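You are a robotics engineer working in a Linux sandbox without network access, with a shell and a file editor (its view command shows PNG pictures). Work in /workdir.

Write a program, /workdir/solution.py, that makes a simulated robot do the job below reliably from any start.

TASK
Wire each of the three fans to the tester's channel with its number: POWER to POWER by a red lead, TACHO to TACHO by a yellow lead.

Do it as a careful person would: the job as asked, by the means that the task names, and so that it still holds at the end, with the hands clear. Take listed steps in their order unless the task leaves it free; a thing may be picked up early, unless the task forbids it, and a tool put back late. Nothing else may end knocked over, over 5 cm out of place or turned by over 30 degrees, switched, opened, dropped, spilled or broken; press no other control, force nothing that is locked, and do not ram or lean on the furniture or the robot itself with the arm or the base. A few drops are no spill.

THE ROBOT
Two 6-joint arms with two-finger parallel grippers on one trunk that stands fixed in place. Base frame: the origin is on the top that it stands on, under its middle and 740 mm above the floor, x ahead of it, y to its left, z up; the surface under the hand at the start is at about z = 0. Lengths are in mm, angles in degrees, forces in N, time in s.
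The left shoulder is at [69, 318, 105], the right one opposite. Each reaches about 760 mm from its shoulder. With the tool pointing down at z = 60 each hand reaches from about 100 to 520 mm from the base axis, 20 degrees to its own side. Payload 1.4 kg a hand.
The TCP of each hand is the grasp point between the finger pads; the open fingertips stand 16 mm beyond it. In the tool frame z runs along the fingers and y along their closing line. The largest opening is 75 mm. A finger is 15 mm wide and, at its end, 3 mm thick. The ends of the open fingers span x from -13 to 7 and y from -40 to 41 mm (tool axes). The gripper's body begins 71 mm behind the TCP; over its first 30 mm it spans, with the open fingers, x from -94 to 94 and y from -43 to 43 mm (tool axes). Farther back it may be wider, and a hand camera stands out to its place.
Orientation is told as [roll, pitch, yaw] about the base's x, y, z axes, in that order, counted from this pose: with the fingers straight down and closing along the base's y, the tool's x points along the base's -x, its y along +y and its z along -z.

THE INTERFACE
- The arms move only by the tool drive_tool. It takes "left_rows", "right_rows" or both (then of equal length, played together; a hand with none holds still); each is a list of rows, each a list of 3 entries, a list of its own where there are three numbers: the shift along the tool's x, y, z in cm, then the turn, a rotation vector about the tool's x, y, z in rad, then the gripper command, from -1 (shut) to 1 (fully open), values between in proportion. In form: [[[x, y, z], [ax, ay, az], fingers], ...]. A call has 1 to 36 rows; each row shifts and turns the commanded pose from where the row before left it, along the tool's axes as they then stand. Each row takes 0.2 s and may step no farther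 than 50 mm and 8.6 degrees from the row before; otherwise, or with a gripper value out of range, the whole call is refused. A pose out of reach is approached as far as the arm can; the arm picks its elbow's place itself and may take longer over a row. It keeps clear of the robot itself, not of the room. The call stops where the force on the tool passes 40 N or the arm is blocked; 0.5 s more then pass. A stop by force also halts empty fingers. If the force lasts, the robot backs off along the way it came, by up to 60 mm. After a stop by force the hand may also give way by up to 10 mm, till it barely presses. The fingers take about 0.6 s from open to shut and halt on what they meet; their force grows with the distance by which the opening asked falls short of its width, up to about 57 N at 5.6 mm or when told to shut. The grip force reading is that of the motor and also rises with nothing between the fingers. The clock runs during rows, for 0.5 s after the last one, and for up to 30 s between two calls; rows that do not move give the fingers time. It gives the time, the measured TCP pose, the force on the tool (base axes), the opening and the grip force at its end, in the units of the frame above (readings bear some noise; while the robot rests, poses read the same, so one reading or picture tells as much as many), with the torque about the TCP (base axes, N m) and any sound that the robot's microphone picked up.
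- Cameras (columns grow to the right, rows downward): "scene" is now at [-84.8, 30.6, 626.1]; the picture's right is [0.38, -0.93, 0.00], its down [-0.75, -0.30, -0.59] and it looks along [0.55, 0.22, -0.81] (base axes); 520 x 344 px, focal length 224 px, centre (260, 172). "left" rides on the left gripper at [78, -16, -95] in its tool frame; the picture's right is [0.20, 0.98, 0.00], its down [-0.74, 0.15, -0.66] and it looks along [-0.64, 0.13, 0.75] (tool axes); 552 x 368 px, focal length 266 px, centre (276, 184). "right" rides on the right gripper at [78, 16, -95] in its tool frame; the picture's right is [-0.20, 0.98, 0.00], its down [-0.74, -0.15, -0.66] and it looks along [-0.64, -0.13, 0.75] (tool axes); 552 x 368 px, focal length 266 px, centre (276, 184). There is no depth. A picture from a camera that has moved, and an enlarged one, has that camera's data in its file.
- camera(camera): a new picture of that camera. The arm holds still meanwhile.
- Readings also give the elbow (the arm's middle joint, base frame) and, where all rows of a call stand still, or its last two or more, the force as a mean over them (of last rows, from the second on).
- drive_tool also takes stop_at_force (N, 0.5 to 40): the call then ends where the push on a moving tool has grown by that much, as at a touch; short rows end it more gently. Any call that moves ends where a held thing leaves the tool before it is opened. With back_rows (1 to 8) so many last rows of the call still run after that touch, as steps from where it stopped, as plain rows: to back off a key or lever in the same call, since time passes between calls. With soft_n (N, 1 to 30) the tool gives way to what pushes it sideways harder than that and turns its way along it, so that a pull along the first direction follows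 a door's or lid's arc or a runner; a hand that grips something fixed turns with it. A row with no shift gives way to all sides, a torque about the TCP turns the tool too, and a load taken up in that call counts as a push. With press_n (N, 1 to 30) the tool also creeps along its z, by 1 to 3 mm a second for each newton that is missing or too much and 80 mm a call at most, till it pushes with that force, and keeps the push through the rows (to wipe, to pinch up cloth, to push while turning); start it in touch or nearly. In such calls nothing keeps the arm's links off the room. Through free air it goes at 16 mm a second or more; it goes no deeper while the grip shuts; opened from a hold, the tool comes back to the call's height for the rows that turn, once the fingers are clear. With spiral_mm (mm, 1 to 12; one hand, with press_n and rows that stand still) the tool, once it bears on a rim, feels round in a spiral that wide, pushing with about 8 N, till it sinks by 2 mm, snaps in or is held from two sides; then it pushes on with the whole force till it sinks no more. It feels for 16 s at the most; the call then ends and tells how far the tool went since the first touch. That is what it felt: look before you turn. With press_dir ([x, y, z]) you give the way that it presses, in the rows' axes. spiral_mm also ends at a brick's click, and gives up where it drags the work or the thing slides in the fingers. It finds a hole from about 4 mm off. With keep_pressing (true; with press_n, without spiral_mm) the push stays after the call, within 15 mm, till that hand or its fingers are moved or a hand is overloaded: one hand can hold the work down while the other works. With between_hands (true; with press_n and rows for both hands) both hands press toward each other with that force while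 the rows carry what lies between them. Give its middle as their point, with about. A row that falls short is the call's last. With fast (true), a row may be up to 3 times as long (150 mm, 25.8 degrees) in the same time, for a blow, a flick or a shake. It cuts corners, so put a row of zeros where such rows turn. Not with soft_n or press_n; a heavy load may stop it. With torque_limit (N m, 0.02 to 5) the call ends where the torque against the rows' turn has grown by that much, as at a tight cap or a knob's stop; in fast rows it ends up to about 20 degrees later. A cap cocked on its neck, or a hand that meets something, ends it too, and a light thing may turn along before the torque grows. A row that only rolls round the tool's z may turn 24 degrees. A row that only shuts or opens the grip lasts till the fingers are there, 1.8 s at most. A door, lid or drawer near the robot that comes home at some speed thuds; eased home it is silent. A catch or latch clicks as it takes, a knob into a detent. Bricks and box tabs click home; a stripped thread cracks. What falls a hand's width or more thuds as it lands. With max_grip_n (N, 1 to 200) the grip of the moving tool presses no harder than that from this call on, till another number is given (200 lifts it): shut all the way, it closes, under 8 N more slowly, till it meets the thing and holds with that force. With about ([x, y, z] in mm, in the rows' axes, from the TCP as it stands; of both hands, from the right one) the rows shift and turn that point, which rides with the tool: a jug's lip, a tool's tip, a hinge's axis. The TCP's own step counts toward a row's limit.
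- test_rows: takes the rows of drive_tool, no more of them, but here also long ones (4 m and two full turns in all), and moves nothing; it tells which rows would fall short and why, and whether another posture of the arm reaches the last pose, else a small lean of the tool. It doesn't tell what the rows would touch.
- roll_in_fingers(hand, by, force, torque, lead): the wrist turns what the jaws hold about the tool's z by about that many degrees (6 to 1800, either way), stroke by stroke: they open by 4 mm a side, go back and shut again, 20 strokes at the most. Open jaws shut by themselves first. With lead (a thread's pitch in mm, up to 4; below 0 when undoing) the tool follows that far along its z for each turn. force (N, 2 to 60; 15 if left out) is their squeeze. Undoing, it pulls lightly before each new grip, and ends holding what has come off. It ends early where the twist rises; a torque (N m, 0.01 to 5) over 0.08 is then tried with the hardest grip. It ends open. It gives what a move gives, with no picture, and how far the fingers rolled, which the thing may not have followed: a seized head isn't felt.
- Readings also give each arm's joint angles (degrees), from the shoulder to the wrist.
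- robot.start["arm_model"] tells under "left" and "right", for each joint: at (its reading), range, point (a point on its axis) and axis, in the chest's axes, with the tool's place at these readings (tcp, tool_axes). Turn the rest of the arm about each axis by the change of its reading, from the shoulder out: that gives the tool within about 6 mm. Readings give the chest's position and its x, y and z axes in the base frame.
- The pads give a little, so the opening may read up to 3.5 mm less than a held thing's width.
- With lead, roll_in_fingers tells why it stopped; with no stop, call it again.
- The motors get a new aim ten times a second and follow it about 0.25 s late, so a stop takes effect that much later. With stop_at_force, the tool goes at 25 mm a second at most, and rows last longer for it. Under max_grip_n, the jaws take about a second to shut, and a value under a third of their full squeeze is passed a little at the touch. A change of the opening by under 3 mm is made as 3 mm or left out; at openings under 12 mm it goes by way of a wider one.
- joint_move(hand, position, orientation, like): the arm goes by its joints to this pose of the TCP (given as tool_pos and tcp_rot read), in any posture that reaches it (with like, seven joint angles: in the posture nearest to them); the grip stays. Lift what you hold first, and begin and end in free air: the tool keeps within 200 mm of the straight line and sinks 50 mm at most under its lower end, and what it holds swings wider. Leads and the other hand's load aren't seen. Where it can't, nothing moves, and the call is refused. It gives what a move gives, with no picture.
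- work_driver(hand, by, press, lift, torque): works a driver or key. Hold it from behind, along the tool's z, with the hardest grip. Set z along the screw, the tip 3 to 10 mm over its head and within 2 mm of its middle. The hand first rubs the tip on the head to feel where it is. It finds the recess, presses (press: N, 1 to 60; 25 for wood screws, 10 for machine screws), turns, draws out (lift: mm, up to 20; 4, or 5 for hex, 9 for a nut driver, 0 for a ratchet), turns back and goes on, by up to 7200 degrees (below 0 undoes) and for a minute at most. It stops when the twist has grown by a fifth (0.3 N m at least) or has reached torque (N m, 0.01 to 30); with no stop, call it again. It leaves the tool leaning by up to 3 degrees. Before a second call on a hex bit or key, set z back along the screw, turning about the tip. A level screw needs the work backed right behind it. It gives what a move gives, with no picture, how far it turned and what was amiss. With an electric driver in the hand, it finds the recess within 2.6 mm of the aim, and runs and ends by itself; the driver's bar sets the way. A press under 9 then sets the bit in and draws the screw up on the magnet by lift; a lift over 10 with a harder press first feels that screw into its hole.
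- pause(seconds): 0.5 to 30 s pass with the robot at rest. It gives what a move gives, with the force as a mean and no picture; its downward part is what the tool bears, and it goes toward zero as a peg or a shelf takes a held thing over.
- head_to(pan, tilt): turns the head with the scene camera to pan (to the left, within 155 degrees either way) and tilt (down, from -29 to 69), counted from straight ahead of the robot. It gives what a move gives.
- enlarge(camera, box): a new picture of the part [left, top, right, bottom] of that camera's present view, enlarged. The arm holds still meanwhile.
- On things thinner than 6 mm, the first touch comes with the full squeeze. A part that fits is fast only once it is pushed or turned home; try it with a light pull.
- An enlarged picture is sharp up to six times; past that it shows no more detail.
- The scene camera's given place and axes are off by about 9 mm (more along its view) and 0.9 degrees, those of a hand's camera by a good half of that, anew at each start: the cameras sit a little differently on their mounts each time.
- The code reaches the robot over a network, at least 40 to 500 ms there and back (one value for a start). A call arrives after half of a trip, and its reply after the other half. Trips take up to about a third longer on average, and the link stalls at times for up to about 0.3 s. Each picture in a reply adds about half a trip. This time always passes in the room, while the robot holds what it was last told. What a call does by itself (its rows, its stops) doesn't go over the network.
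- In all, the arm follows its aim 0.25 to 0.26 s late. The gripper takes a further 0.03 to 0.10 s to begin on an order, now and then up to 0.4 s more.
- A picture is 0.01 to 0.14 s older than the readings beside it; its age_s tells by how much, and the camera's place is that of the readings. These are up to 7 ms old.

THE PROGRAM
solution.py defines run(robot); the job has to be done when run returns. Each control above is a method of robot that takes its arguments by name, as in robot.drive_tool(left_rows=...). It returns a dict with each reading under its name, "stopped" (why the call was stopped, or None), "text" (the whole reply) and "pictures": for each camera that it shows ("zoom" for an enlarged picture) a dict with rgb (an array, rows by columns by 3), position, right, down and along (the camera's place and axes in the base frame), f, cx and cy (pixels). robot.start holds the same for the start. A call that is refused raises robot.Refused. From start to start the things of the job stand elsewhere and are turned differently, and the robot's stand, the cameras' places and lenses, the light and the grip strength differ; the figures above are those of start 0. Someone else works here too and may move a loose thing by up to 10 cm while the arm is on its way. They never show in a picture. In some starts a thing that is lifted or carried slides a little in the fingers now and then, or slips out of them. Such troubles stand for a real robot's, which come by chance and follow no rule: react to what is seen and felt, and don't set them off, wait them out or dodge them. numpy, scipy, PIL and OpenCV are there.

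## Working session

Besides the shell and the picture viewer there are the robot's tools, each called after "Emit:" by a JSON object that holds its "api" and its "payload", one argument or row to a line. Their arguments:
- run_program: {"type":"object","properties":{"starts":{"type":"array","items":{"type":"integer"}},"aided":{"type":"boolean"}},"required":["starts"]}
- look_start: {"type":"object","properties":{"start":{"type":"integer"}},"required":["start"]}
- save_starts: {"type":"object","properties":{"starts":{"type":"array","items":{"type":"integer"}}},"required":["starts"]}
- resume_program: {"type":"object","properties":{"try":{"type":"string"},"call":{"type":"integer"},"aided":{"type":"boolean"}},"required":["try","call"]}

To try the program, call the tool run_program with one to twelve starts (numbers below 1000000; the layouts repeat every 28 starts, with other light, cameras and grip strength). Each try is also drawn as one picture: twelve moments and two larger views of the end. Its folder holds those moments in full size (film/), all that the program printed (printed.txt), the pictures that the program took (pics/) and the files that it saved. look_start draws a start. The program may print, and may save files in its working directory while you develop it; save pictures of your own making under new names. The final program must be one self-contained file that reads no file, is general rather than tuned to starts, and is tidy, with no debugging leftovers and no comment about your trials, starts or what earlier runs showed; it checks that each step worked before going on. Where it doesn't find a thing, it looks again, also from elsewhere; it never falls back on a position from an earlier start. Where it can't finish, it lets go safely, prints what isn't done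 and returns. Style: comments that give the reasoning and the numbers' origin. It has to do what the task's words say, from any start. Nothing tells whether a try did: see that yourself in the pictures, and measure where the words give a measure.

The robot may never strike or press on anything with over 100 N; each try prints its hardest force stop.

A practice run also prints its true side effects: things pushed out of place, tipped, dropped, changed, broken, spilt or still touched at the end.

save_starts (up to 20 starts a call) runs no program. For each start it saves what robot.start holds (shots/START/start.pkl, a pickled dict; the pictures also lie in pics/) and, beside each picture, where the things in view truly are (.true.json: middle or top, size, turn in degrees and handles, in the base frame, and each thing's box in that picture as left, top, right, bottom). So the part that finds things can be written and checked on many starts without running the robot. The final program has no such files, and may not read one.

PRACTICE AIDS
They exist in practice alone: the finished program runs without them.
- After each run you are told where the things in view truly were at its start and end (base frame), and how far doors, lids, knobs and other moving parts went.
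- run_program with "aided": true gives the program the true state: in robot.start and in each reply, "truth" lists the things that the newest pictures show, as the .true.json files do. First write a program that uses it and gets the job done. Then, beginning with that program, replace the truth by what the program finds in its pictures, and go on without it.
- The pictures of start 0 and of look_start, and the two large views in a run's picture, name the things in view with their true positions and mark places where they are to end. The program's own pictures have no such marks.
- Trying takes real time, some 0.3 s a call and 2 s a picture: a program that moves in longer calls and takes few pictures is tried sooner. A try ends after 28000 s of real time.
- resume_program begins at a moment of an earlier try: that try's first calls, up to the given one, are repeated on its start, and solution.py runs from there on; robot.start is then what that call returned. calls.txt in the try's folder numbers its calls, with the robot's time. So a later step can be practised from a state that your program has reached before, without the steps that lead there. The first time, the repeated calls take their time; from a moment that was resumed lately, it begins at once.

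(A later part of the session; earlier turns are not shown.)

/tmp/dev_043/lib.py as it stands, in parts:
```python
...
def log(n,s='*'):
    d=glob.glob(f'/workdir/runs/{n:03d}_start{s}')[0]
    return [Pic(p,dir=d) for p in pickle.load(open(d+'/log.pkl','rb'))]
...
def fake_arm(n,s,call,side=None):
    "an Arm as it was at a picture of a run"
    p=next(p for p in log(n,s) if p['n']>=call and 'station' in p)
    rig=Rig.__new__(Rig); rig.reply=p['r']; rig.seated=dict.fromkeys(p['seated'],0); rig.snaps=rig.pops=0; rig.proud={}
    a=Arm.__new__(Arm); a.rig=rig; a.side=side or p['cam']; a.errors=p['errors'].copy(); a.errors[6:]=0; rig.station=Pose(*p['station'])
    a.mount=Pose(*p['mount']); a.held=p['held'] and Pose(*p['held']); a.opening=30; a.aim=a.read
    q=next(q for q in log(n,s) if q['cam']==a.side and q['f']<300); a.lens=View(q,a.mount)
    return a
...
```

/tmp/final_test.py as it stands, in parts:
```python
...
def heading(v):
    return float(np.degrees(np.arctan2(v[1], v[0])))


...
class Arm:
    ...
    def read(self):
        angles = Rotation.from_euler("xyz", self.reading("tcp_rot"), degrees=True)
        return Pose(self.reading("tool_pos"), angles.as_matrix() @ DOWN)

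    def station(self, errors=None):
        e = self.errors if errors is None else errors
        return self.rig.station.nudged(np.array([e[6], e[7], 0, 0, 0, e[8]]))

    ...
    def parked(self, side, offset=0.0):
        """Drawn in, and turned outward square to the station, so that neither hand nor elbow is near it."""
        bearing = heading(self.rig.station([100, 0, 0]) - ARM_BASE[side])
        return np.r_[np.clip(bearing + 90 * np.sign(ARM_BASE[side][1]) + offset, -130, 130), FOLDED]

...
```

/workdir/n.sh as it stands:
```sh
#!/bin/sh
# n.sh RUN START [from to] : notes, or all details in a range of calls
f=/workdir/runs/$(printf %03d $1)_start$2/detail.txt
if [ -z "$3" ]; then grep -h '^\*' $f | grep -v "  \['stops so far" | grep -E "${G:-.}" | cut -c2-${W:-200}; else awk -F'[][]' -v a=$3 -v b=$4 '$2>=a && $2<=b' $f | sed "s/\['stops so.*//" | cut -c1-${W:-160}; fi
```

Emit:
{"api": "run_program", "payload": {
  "starts": [56,58,59,61,62,63,66,67,68,69,70,85]
}}

```text
start 56: the program ran to its end; ended at 1285 s after 696 calls; force stops 0; side effects: none; picture: runs/044_start56/film.png
truly, at the start (base frame, mm): red test lead middle [261.0, 489.0, 3.0]; red plug middle [183.0, 420.0, 7.0], turned -115.0 degrees; red plug middle [223.0, 393.0, 7.0], turned -114.0 degrees; red test lead middle [355.0, -164.0, 3.0]; red plug middle [345.0, -62.0, 7.0], turned -94.0 degrees; red plug middle [393.0, -68.0, 7.0], turned -81.0 degrees; red test lead middle [441.0, 520.0, 4.0]; red plug middle [475.0, 422.0, 7.0], turned -154.0 degrees; red plug middle [517.0, 450.0, 7.0], turned -96.0 degrees; yellow test lead middle [178.0, -107.0, 3.0]; yellow plug middle [184.0, -2.0, 7.0], turned -105.0 degrees; yellow plug middle [230.0, -16.0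, 7.0], turned -113.0 degrees; yellow test lead middle [424.0, 562.0, 4.0]; yellow plug middle [364.0, 476.0, 7.0], turned -108.0 degrees; yellow plug middle [412.0, 455.0, 7.0], turned -38.0 degrees; yellow test lead middle [468.0, -138.0, 3.0]
truly, at the end (base frame, mm): red test lead middle [368.0, 242.0, 71.0]; red plug middle [416.0, 221.0, 60.0], turned 150.0 degrees; red plug middle [277.0, 221.0, 59.0], turned -1.0 degrees; red test lead middle [373.0, 81.0, 75.0]; red plug middle [417.0, 86.0, 60.0], turned 29.0 degrees; red plug middle [278.0, 121.0, 60.0], turned 178.0 degrees; red test lead middle [366.0, 361.0, 88.0]; red plug middle [418.0, 356.0, 60.0], turned -29.0 degrees; red plug middle [276.0, 321.0, 60.0], turned -71.0 degrees; yellow test lead middle [372.0, 149.0, 74.0]; yellow plug middle [417.0, 169.0, 57.0], turned 27.0 degrees; yellow plug middle [277.0, 169.0, 57.0], turned 179.0 degrees; yellow test lead middle [372.0, 312.0, 74.0]; yellow plug middle [417.0, 304.0, 57.0], turned 150.0 degrees; yellow plug middle [277.0, 269.0, 57.0], turned -1.0 degrees; yellow test lead middle [359.0, 34.0, 72.0]
All twelve plugs have snapped home.
seated 12 troubles 0 cpu 57

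start 58: the program ran to its end; ended at 2106 s after 973 calls; force stops 0; side effects: none; picture: runs/044_start58/film.png
truly, at the start (base frame, mm): red test lead middle [278.0, 516.0, 3.0]; red plug middle [242.0, 419.0, 7.0], turned -87.0 degrees; red plug middle [290.0, 413.0, 7.0], turned -86.0 degrees; red test lead middle [418.0, -211.0, 3.0]; red plug middle [376.0, -117.0, 7.0], turned -75.0 degrees; red plug middle [424.0, -108.0, 7.0], turned -62.0 degrees; red test lead middle [491.0, 561.0, 3.0]; red plug middle [435.0, 474.0, 7.0], turned -99.0 degrees; red plug middle [480.0, 458.0, 7.0], turned -98.0 degrees; yellow test lead middle [235.0, -179.0, 3.0]; yellow plug middle [201.0, -79.0, 7.0], turned -82.0 degrees; yellow plug middle [248.0, -74.0, 7.0], turned -90.0 degrees; yellow test lead middle [327.0, 603.0, 3.0]; yellow plug middle [340.0, 498.0, 7.0], turned -64.0 degrees; yellow plug middle [385.0, 514.0, 7.0], turned -79.0 degrees; yellow test lead middle [597.0, -138.0, 3.0]
truly, at the end (base frame, mm): red test lead middle [372.0, 238.0, 70.0]; red plug middle [276.0, 221.0, 60.0], turned 90.0 degrees; red plug middle [417.0, 221.0, 60.0], turned 151.0 degrees; red test lead middle [373.0, 86.0, 76.0]; red plug middle [417.0, 86.0, 60.0], turned 30.0 degrees; red plug middle [277.0, 121.0, 60.0], turned 178.0 degrees; red test lead middle [376.0, 352.0, 78.0]; red plug middle [418.0, 356.0, 60.0], turned 151.0 degrees; red plug middle [276.0, 321.0, 60.0], turned -70.0 degrees; yellow test lead middle [372.0, 146.0, 76.0]; yellow plug middle [417.0, 169.0, 57.0], turned 29.0 degrees; yellow plug middle [277.0, 169.0, 57.0], turned 180.0 degrees; yellow test lead middle [375.0, 308.0, 75.0]; yellow plug middle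 [417.0, 304.0, 57.0], turned 150.0 degrees; yellow plug middle [277.0, 269.0, 57.0], turned 1.0 degrees; yellow test lead middle [333.0, 57.0, 92.0]
yellow lead 3: missed the yellow cord
yellow lead 3: the arm was stopped
yellow lead 3: missed the yellow cord
yellow lead 3: the arm was stopped
yellow lead 3: the arm was stopped
yellow lead 3: the arm was stopped
All twelve plugs have snapped home.
seated 12 troubles 6 cpu 88

start 59: the program ran to its end; ended at 787 s after 388 calls; force stops 0; side effects: none; picture: runs/044_start59/film.png
truly, at the start (base frame, mm): red test lead middle [216.0, 22.0, 3.0]; red plug middle [198.0, -80.0, 7.0], turned -76.0 degrees; red plug middle [246.0, -77.0, 7.0], turned -76.0 degrees; red test lead middle [371.0, -676.0, 3.0]; red plug middle [373.0, -573.0, 7.0], turned -101.0 degrees; red plug middle [420.0, -585.0, 7.0], turned -88.0 degrees; red test lead middle [587.0, -13.0, 3.0]; red plug middle [621.0, -111.0, 7.0], turned -73.0 degrees; yellow test lead middle [237.0, -688.0, 3.0]; yellow plug middle [225.0, -584.0, 7.0], turned -95.0 degrees; yellow plug middle [273.0, -590.0, 7.0], turned -103.0 degrees; yellow test lead middle [377.0, -16.0, 3.0]; yellow plug middle [301.0, -89.0, 7.0], turned -117.0 degrees; yellow plug middle [341.0, -115.0, 7.0], turned -133.0 degrees; yellow test lead middle [505.0, -668.0, 3.0]; yellow plug middle [463.0, -571.0, 7.0], turned -78.0 degrees
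truly, at the end (base frame, mm): red test lead middle [348.0, -281.0, 69.0]; red plug middle [417.0, -280.0, 60.0], turned 66.0 degrees; red plug middle [276.0, -279.0, 60.0], turned -100.0 degrees; red test lead middle [371.0, -676.0, 3.0]; red plug middle [373.0, -573.0, 7.0], turned -101.0 degrees; red plug middle [420.0, -585.0, 7.0], turned -88.0 degrees; red test lead middle [587.0, -13.0, 3.0]; red plug middle [573.0, -116.0, 7.0], turned -74.0 degrees; yellow test lead middle [237.0, -688.0, 3.0]; yellow plug middle [225.0, -584.0, 7.0], turned -95.0 degrees; yellow plug middle [273.0, -590.0, 7.0], turned -103.0 degrees; yellow test lead middle [369.0, -192.0, 78.0]; yellow plug middle [417.0, -196.0, 57.0], turned 150.0 degrees; yellow plug middle [277.0, -231.0, 57.0], turned 1.0 degrees; yellow test lead middle [505.0, -668.0, 3.0]; yellow plug middle [463.0, -571.0, 7.0], turned -78.0 degrees
red lead 2: missed the red plug
red lead 2: missed the red plug
red lead 1: the arm was stopped on its way
red lead 1: the arm was stopped on its way
red lead 1: the arm was stopped on its way
red lead 1: the arm was stopped on its way
red lead 1: the arm was stopped on its way
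red lead 1: the arm was stopped on its way
red lead 1: the arm was stopped on its way
the arm was stopped on its way
the arm was stopped on its way
the arm was stopped on its way
the arm was stopped on its way
the arm was stopped on its way
the arm was stopped on its way
the arm was stopped on its way
the arm was stopped on its way
the arm was stopped on its way
the arm was stopped on its way
the arm was stopped on its way
the arm was stopped on its way
the arm was stopped on its way
the arm was stopped on its way
the arm was stopped on its way
Not done: POWER of fan 1, POWER of channel 1, TACHO of fan 2, TACHO of channel 2, POWER of fan 3, POWER of channel 3, TACHO of fan 3, TACHO of channel 3
Couldn't be inspected: POWER of fan 2, POWER of channel 2, TACHO of fan 1, TACHO of channel 1
seated 4 troubles 24 cpu 39

start 61: the program ran to its end; ended at 1360 s after 745 calls; force stops 0; side effects: none; picture: runs/044_start61/film.png
truly, at the start (base frame, mm): red test lead middle [182.0, 52.0, 5.0]; red plug middle [130.0, -44.0, 7.0], turned 77.0 degrees; red plug middle [179.0, -45.0, 7.0], turned -111.0 degrees; red test lead middle [298.0, -640.0, 3.0]; red plug middle [328.0, -541.0, 7.0], turned -116.0 degrees; red plug middle [369.0, -565.0, 7.0], turned -103.0 degrees; red test lead middle [522.0, 53.0, 3.0]; red plug middle [468.0, -36.0, 7.0], turned -98.0 degrees; red plug middle [514.0, -50.0, 7.0], turned -97.0 degrees; yellow test lead middle [108.0, -649.0, 3.0]; yellow plug middle [135.0, -547.0, 7.0], turned -116.0 degrees; yellow plug middle [177.0, -570.0, 7.0], turned -124.0 degrees; yellow test lead middle [263.0, 44.0, 5.0]; yellow plug middle [289.0, -58.0, 7.0], turned -138.0 degrees; yellow plug middle [333.0, -37.0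, 7.0], turned 170.0 degrees; yellow test lead middle [525.0, -621.0, 3.0]
truly, at the end (base frame, mm): red test lead middle [320.0, -260.0, 71.0]; red plug middle [367.0, -279.0, 60.0], turned 151.0 degrees; red test lead middle [325.0, -147.0, 74.0]; red plug middle [368.0, -144.0, 60.0], turned 152.0 degrees; red plug middle [226.0, -179.0, 60.0], turned -88.0 degrees; yellow test lead middle [320.0, -346.0, 74.0]; yellow test lead middle [319.0, -223.0, 76.0]; yellow plug middle [367.0, -196.0, 57.0], turned 65.0 degrees; yellow plug middle [227.0, -231.0, 57.0], turned -178.0 degrees; yellow test lead middle [297.0, -469.0, 68.0]
yellow lead 3: missed the yellow cord
yellow lead 3: missed the yellow cord
All twelve plugs have snapped home.
seated 12 troubles 2 cpu 70

start 62: the program ran to its end; ended at 1299 s after 666 calls; force stops 0; side effects: none; picture: runs/044_start62/film.png
truly, at the start (base frame, mm): red test lead middle [208.0, 9.0, 3.0]; red plug middle [192.0, -93.0, 7.0], turned -75.0 degrees; red plug middle [240.0, -89.0, 7.0], turned -75.0 degrees; red test lead middle [437.0, -706.0, 3.0]; red plug middle [377.0, -622.0, 7.0], turned -64.0 degrees; red plug middle [421.0, -604.0, 7.0], turned -51.0 degrees; red test lead middle [593.0, 35.0, 3.0]; red plug middle [527.0, -45.0, 7.0], turned -106.0 degrees; red plug middle [570.0, -66.0, 7.0], turned -105.0 degrees; yellow test lead middle [195.0, -705.0, 3.0]; yellow plug middle [181.0, -600.0, 7.0], turned -94.0 degrees; yellow plug middle [229.0, -605.0, 7.0], turned -101.0 degrees; yellow test lead middle [381.0, 85.0, 3.0]; yellow plug middle [377.0, -21.0, 7.0], turned -74.0 degrees; yellow plug middle [424.0, -12.0, 7.0], turned -89.0 degrees; yellow test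 lead middle [579.0, -625.0, 3.0]
truly, at the end (base frame, mm): red test lead middle [369.0, -258.0, 71.0]; red plug middle [417.0, -279.0, 60.0], turned 150.0 degrees; red test lead middle [374.0, -419.0, 75.0]; red plug middle [418.0, -414.0, 60.0], turned 30.0 degrees; red test lead middle [358.0, -143.0, 82.0]; red plug middle [276.0, -179.0, 60.0], turned 1.0 degrees; red plug middle [418.0, -144.0, 59.0], turned 151.0 degrees; yellow test lead middle [371.0, -353.0, 74.0]; yellow plug middle [417.0, -331.0, 57.0], turned 29.0 degrees; yellow test lead middle [374.0, -191.0, 75.0]; yellow plug middle [417.0, -196.0, 57.0], turned 150.0 degrees; yellow test lead middle [362.0, -466.0, 84.0]; yellow plug middle [417.0, -466.0, 58.0], turned 25.0 degrees
All twelve plugs have snapped home.
seated 12 troubles 0 cpu 51

start 63: the program ran to its end; ended at 1333 s after 672 calls; force stops 0; side effects: none; picture: runs/044_start63/film.png
truly, at the start (base frame, mm): red test lead middle [190.0, 28.0, 3.0]; red plug middle [198.0, -75.0, 7.0], turned -62.0 degrees; red plug middle [244.0, -60.0, 7.0], turned -61.0 degrees; red test lead middle [310.0, -655.0, 3.0]; red plug middle [237.0, -583.0, 7.0], turned -53.0 degrees; red plug middle [277.0, -557.0, 7.0], turned -41.0 degrees; red test lead middle [507.0, 30.0, 3.0]; red plug middle [454.0, -59.0, 7.0], turned -97.0 degrees; red plug middle [500.0, -73.0, 7.0], turned -96.0 degrees; yellow test lead middle [137.0, -541.0, 3.0]; yellow plug middle [200.0, -457.0, 7.0], turned -119.0 degrees; yellow test lead middle [357.0, 47.0, 3.0]; yellow plug middle [329.0, -54.0, 7.0], turned -87.0 degrees; yellow plug middle [377.0, -56.0, 7.0], turned -102.0 degrees; yellow test lead middle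 [430.0, -683.0, 3.0]; yellow plug middle [440.0, -578.0, 7.0], turned -107.0 degrees
truly, at the end (base frame, mm): red test lead middle [366.0, -257.0, 71.0]; red plug middle [417.0, -279.0, 59.0], turned 151.0 degrees; red test lead middle [374.0, -420.0, 75.0]; red test lead middle [377.0, -151.0, 78.0]; red plug middle [418.0, -144.0, 60.0], turned 151.0 degrees; red plug middle [277.0, -179.0, 60.0], turned -89.0 degrees; yellow test lead middle [369.0, -351.0, 71.0]; yellow plug middle [417.0, -331.0, 57.0], turned 30.0 degrees; yellow test lead middle [374.0, -191.0, 74.0]; yellow plug middle [417.0, -196.0, 58.0], turned 152.0 degrees; yellow plug middle [277.0, -231.0, 57.0], turned 2.0 degrees; yellow test lead middle [374.0, -465.0, 71.0]; yellow plug middle [417.0, -466.0, 58.0], turned 27.0 degrees
yellow lead 1: the yellow plug isn't where it was seen
All twelve plugs have snapped home.
seated 12 troubles 1 cpu 53

start 66: the program ran to its end; ended at 1316 s after 700 calls; force stops 0; side effects: none; picture: runs/044_start66/film.png
truly, at the start (base frame, mm): red test lead middle [131.0, 462.0, 3.0]; red plug middle [164.0, 364.0, 7.0], turned -48.0 degrees; red plug middle [205.0, 390.0, 7.0], turned -47.0 degrees; red test lead middle [360.0, -193.0, 3.0]; red plug middle [351.0, -91.0, 7.0], turned -94.0 degrees; red plug middle [398.0, -97.0, 7.0], turned -81.0 degrees; red test lead middle [563.0, 542.0, 3.0]; red plug middle [526.0, 445.0, 7.0], turned -88.0 degrees; yellow test lead middle [293.0, -156.0, 3.0]; yellow plug middle [253.0, -59.0, 7.0], turned -79.0 degrees; yellow plug middle [300.0, -51.0, 7.0], turned -86.0 degrees; yellow test lead middle [317.0, 572.0, 3.0]; yellow plug middle [355.0, 473.0, 7.0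], turned -50.0 degrees; yellow plug middle [395.0, 500.0, 7.0], turned -65.0 degrees; yellow test lead middle [490.0, -140.0, 3.0]; yellow plug middle [509.0, -37.0, 7.0], turned -111.0 degrees
truly, at the end (base frame, mm): red test lead middle [378.0, 258.0, 105.0]; red plug middle [277.0, 221.0, 60.0], turned 179.0 degrees; red plug middle [417.0, 221.0, 60.0], turned 150.0 degrees; red test lead middle [369.0, 78.0, 75.0]; red plug middle [417.0, 86.0, 60.0], turned 29.0 degrees; red plug middle [277.0, 121.0, 60.0], turned 179.0 degrees; red test lead middle [368.0, 360.0, 69.0]; red plug middle [418.0, 356.0, 60.0], turned 151.0 degrees; red plug middle [277.0, 321.0, 59.0], turned -71.0 degrees; yellow test lead middle [373.0, 144.0, 80.0]; yellow plug middle [417.0, 169.0, 57.0], turned 26.0 degrees; yellow plug middle [277.0, 169.0, 57.0], turned -180.0 degrees; yellow test lead middle [374.0, 312.0, 73.0]; yellow plug middle [417.0, 304.0, 57.0], turned 150.0 degrees; yellow plug middle [277.0, 269.0, 57.0], turned 10.0 degrees; yellow test lead middle [376.0, 37.0, 77.0]
All twelve plugs have snapped home.
seated 12 troubles 0 cpu 55

start 67: the program ran to its end; ended at 2872 s after 1365 calls; force stops 0; side effects: none; picture: runs/044_start67/film.png
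truly, at the start (base frame, mm): red test lead middle [251.0, 535.0, 3.0]; red plug middle [179.0, 461.0, 7.0], turned -110.0 degrees; red plug middle [221.0, 437.0, 7.0], turned -109.0 degrees; red test lead middle [394.0, -171.0, 3.0]; red plug middle [361.0, -73.0, 7.0], turned -81.0 degrees; red plug middle [409.0, -69.0, 7.0], turned -68.0 degrees; red test lead middle [471.0, 562.0, 3.0]; red plug middle [436.0, 465.0, 7.0], turned -86.0 degrees; red plug middle [484.0, 460.0, 7.0], turned -85.0 degrees; yellow test lead middle [169.0, -101.0, 3.0]; yellow plug middle [205.0, -2.0, 7.0], turned -122.0 degrees; yellow plug middle [245.0, -29.0, 7.0], turned -129.0 degrees; yellow test lead middle [337.0, 521.0, 3.0]; yellow plug middle [291.0, 426.0, 7.0], turned -97.0 degrees; yellow plug middle [337.0, 415.0, 7.0], turned -112.0 degrees; yellow test lead middle [474.0, -139.0, 3.0]
truly, at the end (base frame, mm): red test lead middle [368.0, 243.0, 70.0]; red plug middle [417.0, 221.0, 59.0], turned 150.0 degrees; red plug middle [277.0, 221.0, 59.0], turned -2.0 degrees; red test lead middle [377.0, 95.0, 79.0]; red plug middle [418.0, 86.0, 60.0], turned 27.0 degrees; red plug middle [277.0, 121.0, 60.0], turned -92.0 degrees; red test lead middle [370.0, 358.0, 72.0]; red plug middle [417.0, 356.0, 59.0], turned 150.0 degrees; red plug middle [276.0, 321.0, 60.0], turned -61.0 degrees; yellow test lead middle [370.0, 146.0, 74.0]; yellow plug middle [417.0, 169.0, 57.0], turned 29.0 degrees; yellow plug middle [277.0, 169.0, 57.0], turned 179.0 degrees; yellow test lead middle [371.0, 312.0, 73.0]; yellow plug middle [417.0, 304.0, 57.0], turned 150.0 degrees; yellow plug middle [277.0, 269.0, 57.0], turned 19.0 degrees; yellow test lead middle [362.0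, 24.0, 60.0]
yellow lead 3: the plug doesn't go into TACHO of fan 3
yellow lead 3: the plug doesn't go into TACHO of fan 3
yellow lead 3: the plug doesn't go into TACHO of fan 3
yellow lead 3: missed the yellow cord
yellow lead 3: missed the yellow plug
All twelve plugs have snapped home.
seated 12 troubles 5 cpu 120

start 68: the program ran to its end; ended at 1427 s after 712 calls; force stops 0; side effects: none; picture: runs/044_start68/film.png
truly, at the start (base frame, mm): red test lead middle [239.0, 417.0, 3.0]; red plug middle [170.0, 340.0, 7.0], turned -109.0 degrees; red plug middle [212.0, 317.0, 7.0], turned -108.0 degrees; red test lead middle [347.0, -157.0, 3.0]; red plug middle [354.0, -54.0, 7.0], turned -103.0 degrees; red plug middle [400.0, -68.0, 7.0], turned -90.0 degrees; red test lead middle [455.0, 576.0, 3.0]; red plug middle [491.0, 479.0, 7.0], turned -46.0 degrees; red plug middle [531.0, 506.0, 7.0], turned -45.0 degrees; yellow test lead middle [242.0, -197.0, 3.0]; yellow plug middle [257.0, -93.0, 7.0], turned -110.0 degrees; yellow plug middle [301.0, -110.0, 7.0], turned -117.0 degrees; yellow test lead middle [345.0, 592.0, 3.0]; yellow plug middle [374.0, 491.0, 7.0], turned -55.0 degrees; yellow plug middle [416.0, 514.0, 7.0], turned -71.0 degrees; yellow test lead middle [566.0, -163.0, 3.0]
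truly, at the end (base frame, mm): red test lead middle [368.0, 242.0, 71.0]; red plug middle [416.0, 221.0, 60.0], turned 151.0 degrees; red plug middle [276.0, 221.0, 60.0], turned 0.0 degrees; red test lead middle [371.0, 78.0, 74.0]; red plug middle [417.0, 86.0, 60.0], turned 30.0 degrees; red plug middle [278.0, 121.0, 60.0], turned 179.0 degrees; red test lead middle [372.0, 356.0, 73.0]; red plug middle [418.0, 356.0, 60.0], turned 150.0 degrees; red plug middle [276.0, 321.0, 60.0], turned -71.0 degrees; yellow test lead middle [371.0, 142.0, 80.0]; yellow plug middle [417.0, 169.0, 57.0], turned 28.0 degrees; yellow plug middle [277.0, 169.0, 57.0], turned 179.0 degrees; yellow test lead middle [375.0, 308.0, 75.0]; yellow plug middle [418.0, 304.0, 57.0], turned 150.0 degrees; yellow plug middle [277.0, 269.0, 57.0], turned 0.0 degrees; yellow test lead middle [363.0, 36.0, 97.0]
All twelve plugs have snapped home.
seated 12 troubles 0 cpu 53

start 69: the program ran to its end; ended at 1505 s after 699 calls; force stops 0; side effects: none; picture: runs/044_start69/film.png
truly, at the start (base frame, mm): red test lead middle [301.0, 586.0, 3.0]; red test lead middle [315.0, -133.0, 3.0]; red plug middle [336.0, -32.0, 7.0], turned -111.0 degrees; red plug middle [379.0, -52.0, 7.0], turned -98.0 degrees; red test lead middle [494.0, 563.0, 3.0]; red plug middle [494.0, 460.0, 7.0], turned -66.0 degrees; yellow test lead middle [212.0, -104.0, 3.0]; yellow plug middle [165.0, -10.0, 7.0], turned -75.0 degrees; yellow plug middle [212.0, 1.0, 7.0], turned -83.0 degrees; yellow test lead middle [392.0, 536.0, 3.0]; yellow plug middle [377.0, 431.0, 7.0], turned -80.0 degrees; yellow plug middle [424.0, 435.0, 7.0], turned -95.0 degrees; yellow test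 lead middle [520.0, -117.0, 3.0]; yellow plug middle [562.0, -21.0, 7.0], turned -125.0 degrees; yellow plug middle [600.0, -49.0, 7.0], turned -132.0 degrees; blue run-in bench bin middle [705.0, -225.0, 50.0], turned -88.0 degrees
truly, at the end (base frame, mm): red test lead middle [369.0, 250.0, 80.0]; red plug middle [417.0, 221.0, 60.0], turned 151.0 degrees; red plug middle [277.0, 221.0, 59.0], turned 0.0 degrees; red test lead middle [372.0, 79.0, 75.0]; red plug middle [417.0, 87.0, 60.0], turned 29.0 degrees; red plug middle [278.0, 121.0, 60.0], turned 179.0 degrees; red test lead middle [370.0, 358.0, 72.0]; red plug middle [418.0, 356.0, 60.0], turned 151.0 degrees; red plug middle [276.0, 321.0, 60.0], turned -71.0 degrees; yellow test lead middle [371.0, 150.0, 73.0]; yellow plug middle [417.0, 169.0, 57.0], turned 29.0 degrees; yellow plug middle [277.0, 169.0, 57.0], turned 180.0 degrees; yellow test lead middle [375.0, 309.0, 74.0]; yellow plug middle [417.0, 304.0, 57.0], turned 150.0 degrees; yellow plug middle [277.0, 269.0, 57.0], turned 0.0 degrees; yellow test lead middle [375.0, 29.0, 70.0]
All twelve plugs have snapped home.
seated 12 troubles 0 cpu 54

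start 70: the program ran to its end; ended at 1717 s after 866 calls; force stops 0; side effects: none; picture: runs/044_start70/film.png
truly, at the start (base frame, mm): red test lead middle [168.0, 17.0, 3.0]; red plug middle [160.0, -86.0, 7.0], turned -70.0 degrees; red plug middle [208.0, -78.0, 7.0], turned -70.0 degrees; red test lead middle [305.0, -661.0, 4.0]; red plug middle [343.0, -573.0, 8.0], turned -134.0 degrees; red plug middle [375.0, -582.0, 7.0], turned 52.0 degrees; red test lead middle [561.0, 21.0, 3.0]; red plug middle [557.0, -83.0, 7.0], turned -69.0 degrees; red plug middle [604.0, -73.0, 7.0], turned -68.0 degrees; yellow test lead middle [246.0, -586.0, 5.0]; yellow plug middle [174.0, -508.0, 7.0], turned -135.0 degrees; yellow plug middle [217.0, -487.0, 7.0], turned -157.0 degrees; yellow test lead middle [304.0, 53.0, 3.0]; yellow plug middle [327.0, -51.0, 7.0], turned -59.0 degrees; yellow plug middle [370.0, -30.0, 7.0], turned -74.0 degrees; yellow test lead middle [446.0, -677.0, 3.0]
truly, at the end (base frame, mm): red test lead middle [352.0, -386.0, 75.0]; red plug middle [417.0, -413.0, 60.0], turned -151.0 degrees; red plug middle [276.0, -379.0, 60.0], turned -83.0 degrees; red test lead middle [339.0, -185.0, 65.0]; red plug middle [277.0, -179.0, 59.0], turned 1.0 degrees; red plug middle [417.0, -144.0, 59.0], turned 151.0 degrees; red test lead middle [355.0, -314.0, 78.0]; red plug middle [417.0, -279.0, 59.0], turned 151.0 degrees; yellow test lead middle [364.0, -370.0, 87.0]; yellow plug middle [417.0, -331.0, 57.0], turned 29.0 degrees; yellow test lead middle [375.0, -193.0, 74.0]; yellow plug middle [417.0, -196.0, 57.0], turned 151.0 degrees; yellow plug middle [277.0, -231.0, 57.0], turned 2.0 degrees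; yellow test lead middle [373.0, -465.0, 70.0]; yellow plug middle [417.0, -466.0, 57.0], turned 29.0 degrees; yellow plug middle [277.0, -431.0, 57.0], turned -90.0 degrees
red lead 2: missed the red plug
red lead 1: the red plug isn't where it was seen
red lead 1: can't find a loose end of the red lead
red lead 1: can't find a loose end of the red lead
red lead 1: the red plug isn't where it was seen
red lead 1: missed the red plug
red lead 1: missed the red cord
All twelve plugs have snapped home.
seated 12 troubles 7 cpu 98

start 85: the program ran to its end; ended at 2031 s after 1058 calls; force stops 0; side effects: none; picture: runs/044_start85/film.png
truly, at the start (base frame, mm): red test lead middle [283.0, 603.0, 3.0]; red plug middle [263.0, 501.0, 7.0], turned -77.0 degrees; red plug middle [311.0, 503.0, 7.0], turned -77.0 degrees; red test lead middle [428.0, -173.0, 3.0]; red plug middle [371.0, -88.0, 7.0], turned -71.0 degrees; red plug middle [416.0, -71.0, 7.0], turned -31.0 degrees; red test lead middle [523.0, 589.0, 3.0]; red plug middle [498.0, 488.0, 7.0], turned -80.0 degrees; red plug middle [546.0, 488.0, 7.0], turned -80.0 degrees; yellow test lead middle [205.0, -162.0, 3.0]; yellow plug middle [202.0, -57.0, 7.0], turned -100.0 degrees; yellow plug middle [249.0, -67.0, 7.0], turned -107.0 degrees; yellow test lead middle [404.0, 528.0, 3.0]; yellow plug middle [376.0, 426.0, 7.0], turned -87.0 degrees; yellow plug middle [424.0, 424.0, 7.0], turned 88.0 degrees; yellow test lead middle [486.0, -129.0, 3.0]
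truly, at the end (base frame, mm): red test lead middle [369.0, 248.0, 79.0]; red plug middle [416.0, 221.0, 60.0], turned 151.0 degrees; red plug middle [277.0, 221.0, 59.0], turned -1.0 degrees; red test lead middle [373.0, 78.0, 74.0]; red plug middle [417.0, 87.0, 60.0], turned 30.0 degrees; red plug middle [278.0, 121.0, 60.0], turned 179.0 degrees; red test lead middle [375.0, 352.0, 77.0]; red plug middle [418.0, 356.0, 60.0], turned 151.0 degrees; red plug middle [276.0, 321.0, 60.0], turned -70.0 degrees; yellow test lead middle [371.0, 146.0, 75.0]; yellow plug middle [417.0, 169.0, 57.0], turned 29.0 degrees; yellow plug middle [277.0, 169.0, 57.0], turned 180.0 degrees; yellow test lead middle [374.0, 308.0, 75.0]; yellow plug middle [417.0, 304.0, 57.0], turned 151.0 degrees; yellow plug middle [277.0, 269.0, 57.0], turned 1.0 degrees; yellow test lead middle [356.0, 37.0, 89.0]
yellow lead 3: the plug doesn't go into TACHO of fan 3
yellow lead 3: the plug doesn't go into TACHO of fan 3
All twelve plugs have snapped home.
seated 12 troubles 2 cpu 78
```

```bash
cd /workdir; W=260 ./n.sh 44 59 | grep -v EXC | head -70
```

```text
[27] survey 6 [r(-31,229,5)@-86q100, r(-79,225,7)@-86q100, y(25,218,7)@-123q100, y(65,192,8)@-123q100, r(345,194,8)@-84q100, r(297,188,7)@-84q100]
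[29] grasp r(-80,227,7)@-85q100 yaw 94 tilt/lean [-20.  -0.]
[38] draw out to [ -3. 231.   7.] 125 126
[42] lay r(-10,275,7)@150q0 pitch 155 cost 9
[54] survey 2 [r(344,194,7)@-85q100, r(297,190,6)@-82q74, r(-39,272,7)@152q100, r(-16,286,17)@-162/s39r-22q87, y(25,218,7)@-124q100, y(65,192,8)@-123q100]
[56] grasp r(-21,286,14)@-161/s39r-23q84 yaw 73 tilt/lean [11. 35.]
[64] TROUBLE missed the red plug
[71] survey 2 [r(-12,298,6)@-141q100, r(344,194,7)@-84q100, r(-39,272,6)@152q100, r(259,199,51)@-85q83, y(66,192,8)@-123q100, y(26,217,7)@-124q100]
[71] tow right [4, 4]
[82] cord [ 14. 247.   2.] yaw 152 tilt/lean [-20.   0.] 2.9
[82] draw out to [-52. 187.   7.] 140 78
[95] survey 2 [r(-103,187,11)@163/s-14r35q92, r(58,252,14)@60/s18r-27q92, r(342,201,7)@108q79, y(25,217,8)@-122q100, y(65,192,7)@-123q100]
[97] grasp r(-103,190,9)@158/s-4r35q76 yaw -11 tilt/lean [ 1. 25.]
[105] TROUBLE missed the red plug
[115] survey 2 [r(-108,191,15)@165/s-17r-39q92, r(345,195,7)@-84q100, r(59,254,9)@56q98, r(280,192,43)@-85/s0r-11q53, y(65,192,8)@-123q100, y(24,218,6)@-123q73]
[117] grasp r(-114,193,14)@165/s-16r-39q82 yaw -15 tilt/lean [-16. -28.]
[126] draw out to [-52. 187.   7.] 140 138
[146] push y 140.0 p0 91 tilt -10 [ 2.  2. -0.] [ 32. -15.  -7.] -> [-5.  0. 30.] 35
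[162] insert ('fan', 2, 'red') yaw -30 tip [ 0.  -0.5 -0.5] 0.3 0 -> [ 0.3 -0.8 -9.9] True
[171] survey 2 [r(-14,205,6)@111q86, r(143,-282,6)@80q97, r(97,-270,6)@77q100, y(65,192,8)@-123q100, y(25,218,9)@-120q100]
[174] grasp r(-19,200,16)@116/s33r-6q92 yaw -67 tilt/lean [ 6. -5.]
[198] push y 140.0 p0 62 tilt -4 [ 3.  4. -0.] [ 33. -11.  -8.] -> [-3.  0. 24.] 17
[212] insert ('tester', 2, 'red') yaw -10 tip [ 1.1  0.  -2.1] 0.2 0 -> [  1.3  -0.  -10.9] True
[218] grasp y(21,220,8)@-120q100 yaw 60 tilt/lean [-10.   1.]
[227] draw out to [-21. 301.   7.] 130 63
[243] push y 140.0 p0 82 tilt -10 [2. 2. 0.] [16. -5. -5.] -> [-5. -0. 34.] 14
[257] insert ('fan', 1, 'yellow') yaw -30 tip [ 0.8 -0.5 -0.5] 0.1 0 -> [  1.1  -0.6 -15.1] True
[263] survey 1 [r(344,194,7)@-84q100, r(143,-281,6)@-101q78, y(26,242,9)@151q100]
[265] grasp y(25,243,8)@151q100 yaw -29 tilt/lean [-0.  0.]
[289] push y 140.0 p0 90 tilt -10 [ 2.  3. -0.] [ 23. -10.  -6.] -> [-5. -0. 31.] 21
[305] insert ('tester', 1, 'yellow') yaw 0 tip [-0.3 -0.2 -1.6] 0.3 0 -> [  2.3   0.1 -15.5] True
[308] tow left [19, 38]
[317] drive l t739.6 [-28.  95. 244.] yaw 38 tilt -15 F[-0.9, 2.8, -1.1] w40.0   ['left hand out of reach, approached as far as the arm can=row 1 (row 1: the arm would meet the other arm; short by 5.0 mm and 0.0 degrees)']
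[317] TROUBLE the arm was stopped on its way
[319] drive l t741.2 [-28.  96. 244.] yaw 38 tilt -15 F[-0.3, 3.0, -2.0] w40.0   ['left hand out of reach, approached as far as the arm can=row 1 (row 1: the arm would meet the other arm; short by 6.0 mm and 0.0 degrees)']
[321] drive l t743.7 [-28.  95. 244.] yaw 38 tilt -15 F[0.0, 1.1, -0.3] w30.1   ['left hand out of reach, approached as far as the arm can=row 1 (row 1: the arm would meet the other arm; short by 16.0 mm and 0.0 degrees)']
[321] TROUBLE the arm was stopped on its way
[323] drive l t745.3 [-28.  95. 244.] yaw 38 tilt -15 F[0.0, 0.6, -0.6] w30.1   ['left hand out of reach, approached as far as the arm can=row 1 (row 1: the arm would meet the other arm; short by 7.0 mm and 0.0 degrees)']
[325] drive l t747.6 [-28.  95. 244.] yaw 38 tilt -15 F[-0.3, 0.8, 0.0] w30.1   ['left hand out of reach, approached as far as the arm can=row 1 (row 1: the arm would meet the other arm; short by 16.0 mm and 0.0 degrees)']
[325] TROUBLE the arm was stopped on its way
[327] drive l t749.3 [-28.  95. 244.] yaw 38 tilt -15 F[-0.5, 0.8, -0.6] w30.1   ['left hand out of reach, approached as far as the arm can=row 1 (row 1: the arm would meet the other arm; short by 7.0 mm and 0.0 degrees)']
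[329] drive l t751.6 [-28.  95. 244.] yaw 38 tilt -15 F[-0.5, 1.1, -0.1] w30.1   ['left hand out of reach, approached as far as the arm can=row 1 (row 1: the arm would meet the other arm; short by 17.0 mm and 0.0 degrees)']
[329] TROUBLE the arm was stopped on its way
[331] drive l t753.4 [-28.  95. 244.] yaw 38 tilt -15 F[0.0, 0.4, -0.3] w30.1   ['left hand out of reach, approached as far as the arm can=row 1 (row 1: the arm would meet the other arm; short by 7.0 mm and 0.0 degrees)']
[333] drive l t755.7 [-28.  95. 244.] yaw 38 tilt -15 F[-0.4, 0.3, -1.7] w30.1   ['left hand out of reach, approached as far as the arm can=row 1 (row 1: the arm would meet the other arm; short by 16.0 mm and 0.0 degrees)']
[333] TROUBLE the arm was stopped on its way
[335] drive l t757.2 [-28.  95. 244.] yaw 38 tilt -15 F[0.3, 0.9, -0.1] w30.1   ['left hand out of reach, approached as far as the arm can=row 1 (row 1: the arm would meet the other arm; short by 7.0 mm and 0.0 degrees)']
[337] drive l t759.5 [-28.  95. 244.] yaw 38 tilt -15 F[-0.3, 0.4, -0.6] w30.1   ['left hand out of reach, approached as far as the arm can=row 1 (row 1: the arm would meet the other arm; short by 16.0 mm and 0.0 degrees)']
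[337] TROUBLE the arm was stopped on its way
[339] drive l t761.2 [-28.  95. 244.] yaw 38 tilt -15 F[0.4, 0.5, -1.1] w30.1   ['left hand out of reach, approached as far as the arm can=row 1 (row 1: the arm would meet the other arm; short by 7.0 mm and 0.0 degrees)']
[341] drive l t763.4 [-28.  95. 244.] yaw 38 tilt -15 F[-0.4, 1.0, -1.0] w30.1   ['left hand out of reach, approached as far as the arm can=row 1 (row 1: the arm would meet the other arm; short by 16.0 mm and 0.0 degrees)']
[341] TROUBLE the arm was stopped on its way
[343] drive l t765.1 [-28.  95. 244.] yaw 38 tilt -15 F[0.3, 0.7, -0.3] w30.1   ['left hand out of reach, approached as far as the arm can=row 1 (row 1: the arm would meet the other arm; short by 7.0 mm and 0.0 degrees)']
[345] drive l t767.3 [-28.  95. 244.] yaw 38 tilt -15 F[-0.1, 1.3, -1.9] w30.1   ['left hand out of reach, approached as far as the arm can=row 1 (row 1: the arm would meet the other arm; short by 16.0 mm and 0.0 degrees)']
[345] TROUBLE outside the arm was stopped on its way
[346] drive l t768.7 [-28.  95. 244.] yaw 38 tilt -15 F[-0.1, 1.1, -0.3] w30.1   ['left hand out of reach, approached as far as the arm can=row 1 (row 1: the arm would meet the other arm; short by 16.0 mm and 0.0 degrees)']
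[346] TROUBLE outside the arm was stopped on its way
[347] drive l t770.1 [-28.  95. 244.] yaw 38 tilt -15 F[-0.4, 0.9, -1.2] w30.1   ['left hand out of reach, approached as far as the arm can=row 1 (row 1: the arm would meet the other arm; short by 16.0 mm and 0.0 degrees)']
[347] TROUBLE outside the arm was stopped on its way
[348] drive l t771.4 [-28.  95. 244.] yaw 38 tilt -15 F[-1.0, 0.5, 0.1] w30.1   ['left hand out of reach, approached as far as the arm can=row 1 (row 1: the arm would meet the other arm; short by 17.0 mm and 0.0 degrees)']
[348] TROUBLE outside the arm was stopped on its way
[349] drive l t773.0 [-28.  95. 244.] yaw 38 tilt -15 F[-0.6, 1.7, -0.6] w30.1   ['left hand out of reach, approached as far as the arm can=row 1 (row 1: the arm would meet the other arm; short by 16.0 mm and 0.0 degrees)']
[349] TROUBLE outside the arm was stopped on its way
[350] drive l t774.3 [-28.  95. 244.] yaw 38 tilt -15 F[0.3, 0.7, -0.3] w30.1   ['left hand out of reach, approached as far as the arm can=row 1 (row 1: the arm would meet the other arm; short by 16.0 mm and 0.0 degrees)']
[350] TROUBLE outside the arm was stopped on its way
[351] drive l t775.6 [-28.  95. 244.] yaw 38 tilt -15 F[0.8, 1.3, -0.8] w30.1   ['left hand out of reach, approached as far as the arm can=row 1 (row 1: the arm would meet the other arm; short by 16.0 mm and 0.0 degrees)']
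[351] TROUBLE outside the arm was stopped on its way
[352] drive l t776.9 [-28.  95. 244.] yaw 38 tilt -15 F[-0.3, 1.0, -0.6] w30.1   ['left hand out of reach, approached as far as the arm can=row 1 (row 1: the arm would meet the other arm; short by 17.0 mm and 0.0 degrees)']
[352] TROUBLE outside the arm was stopped on its way
[353] drive l t778.2 [-28.  95. 244.] yaw 38 tilt -15 F[-0.2, 1.7, 0.6] w30.1   ['left hand out of reach, approached as far as the arm can=row 1 (row 1: the arm would meet the other arm; short by 16.0 mm and 0.0 degrees)']
```

```bash
cd /workdir; W=260 ./n.sh 44 59 305 322; python3 ls.py 44 59:306-323 4 0.7; cat > /tmp/r4.py <<'E'
exec(open('/workdir/dev/lib.py').read())
for p in log(44,59):
    if 306<=p['n']<=323: print(p['n'],p['cam'],p['r']['left_joint angles'],p['r']['right_joint angles'],p['r']['left_tool_pos'],p['r']['right_tool_pos'])
a=fake_arm(44,59,313,'left'); print(a.rig.station.p, heading(a.rig.station.R[:,0]), a.parked('left'), a.parked('right'))
E
python3 /tmp/r4.py
```

```text
[305] orient True
*[305] insert ('tester', 1, 'yellow') yaw 0 tip [-0.3 -0.2 -1.6] 0.3 0 -> [  2.3   0.1 -15.5] True
[306] drive r t708.5 [-15.  73.  71.] yaw 0 tilt 22 F[0.0, 0.2, 0.8] w25.9   
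[307] drive r t712.1 [-59.  72. 138.] yaw 1 tilt 21 F[0.1, -0.8, -1.0] w25.9   
*[308] tow left [19, 38]
[309] joint r t714.9 [-59.  73. 139.] yaw 0 tilt 21 F[0.2, 0.1, -0.5] w25.9 {'hand': 'right', 'position': [214.1482862724239, -222.35065930001326, 150.0340999507411], 'orientation': [5.844930759908304, -24.074865901311746, -2.9505233298277966], 'like': [26.2, 
[310] drive r t718.1 [-95.  53. 184.] yaw 29 tilt 15 F[0.0, -1.1, -0.8] w25.9   
[311] drive r t724.9 [-210. -110.  186.] yaw -89 tilt 15 F[-0.1, -0.3, 0.9] w25.9   
[312] drive l t726.5 [-101.  665.  194.] yaw 28 tilt 19 F[-0.6, -0.5, 0.6] w75.0   
[314] drive l t735.0 [ -7. 118. 238.] yaw 36 tilt -9 F[-1.8, 4.6, -4.0] w75.0   
[315] drive l t737.4 [-29.  94. 238.] yaw 36 tilt -12 F[-0.4, 2.8, -2.1] w75.0   
[316] orient True
*[317] drive l t739.6 [-28.  95. 244.] yaw 38 tilt -15 F[-0.9, 2.8, -1.1] w40.0   ['left hand out of reach, approached as far as the arm can=row 1 (row 1: the arm would meet the other arm; short by 5.0 mm and 0.0 degrees)']
*[317] TROUBLE the arm was stopped on its way
*[317] EXC 
*[319] drive l t741.2 [-28.  96. 244.] yaw 38 tilt -15 F[-0.3, 3.0, -2.0] w40.0   ['left hand out of reach, approached as far as the arm can=row 1 (row 1: the arm would meet the other arm; short by 6.0 mm and 0.0 degrees)']
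[320] drive l t742.4 [-27.  95. 245.] yaw 38 tilt -15 F[2.7, -6.2, 3.1] w30.1   
*[321] drive l t743.7 [-28.  95. 244.] yaw 38 tilt -15 F[0.0, 1.1, -0.3] w30.1   ['left hand out of reach, approached as far as the arm can=row 1 (row 1: the arm would meet the other arm; short by 16.0 mm and 0.0 degrees)']
*[321] TROUBLE the arm was stopped on its way
*[321] EXC 
5
308 scene [-27.0, -35.1, 0.0, 111.8, 84.3, 90.3, 0.6] [26.2, -35.2, 0.0, 124.5, 67.1, 96.4, 26.5] [175.2, 359.2, 194.1] [214.5, -222.9, 147.1]
313 left [-27.0, -35.1, 0.0, 111.8, 84.3, 90.3, 0.6] [-91.5, -34.9, 0.0, 112.1, 83.5, 89.8, -0.2] [175.2, 359.2, 194.1] [56.8, -432.3, 193.2]
316 left [65.0, 24.0, 0.0, 66.1, 47.3, 88.3, 105.9] [-91.4, -34.9, 0.0, 112.1, 83.7, 89.8, -0.2] [246.5, -212.2, 237.9] [57.1, -431.8, 193.1]
318 scene [65.0, 24.7, 0.0, 62.5, 49.7, 88.3, 105.9] [-91.4, -34.9, 0.0, 112.1, 83.7, 89.8, -0.2] [247.0, -213.4, 250.0] [57.1, -431.8, 193.1]
322 scene [65.0, 25.0, 0.0, 62.1, 50.0, 88.2, 106.0] [-91.4, -34.9, 0.0, 112.1, 83.7, 89.8, -0.2] [247.3, -213.7, 250.0] [57.1, -431.8, 193.1]
[ 276. -306.    0.] 0.0 [ 27.53988529 -35.         112.          84.           0.           0.        ] [-91.08776384 -35.         112.          84.           0.           0.        ]
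```

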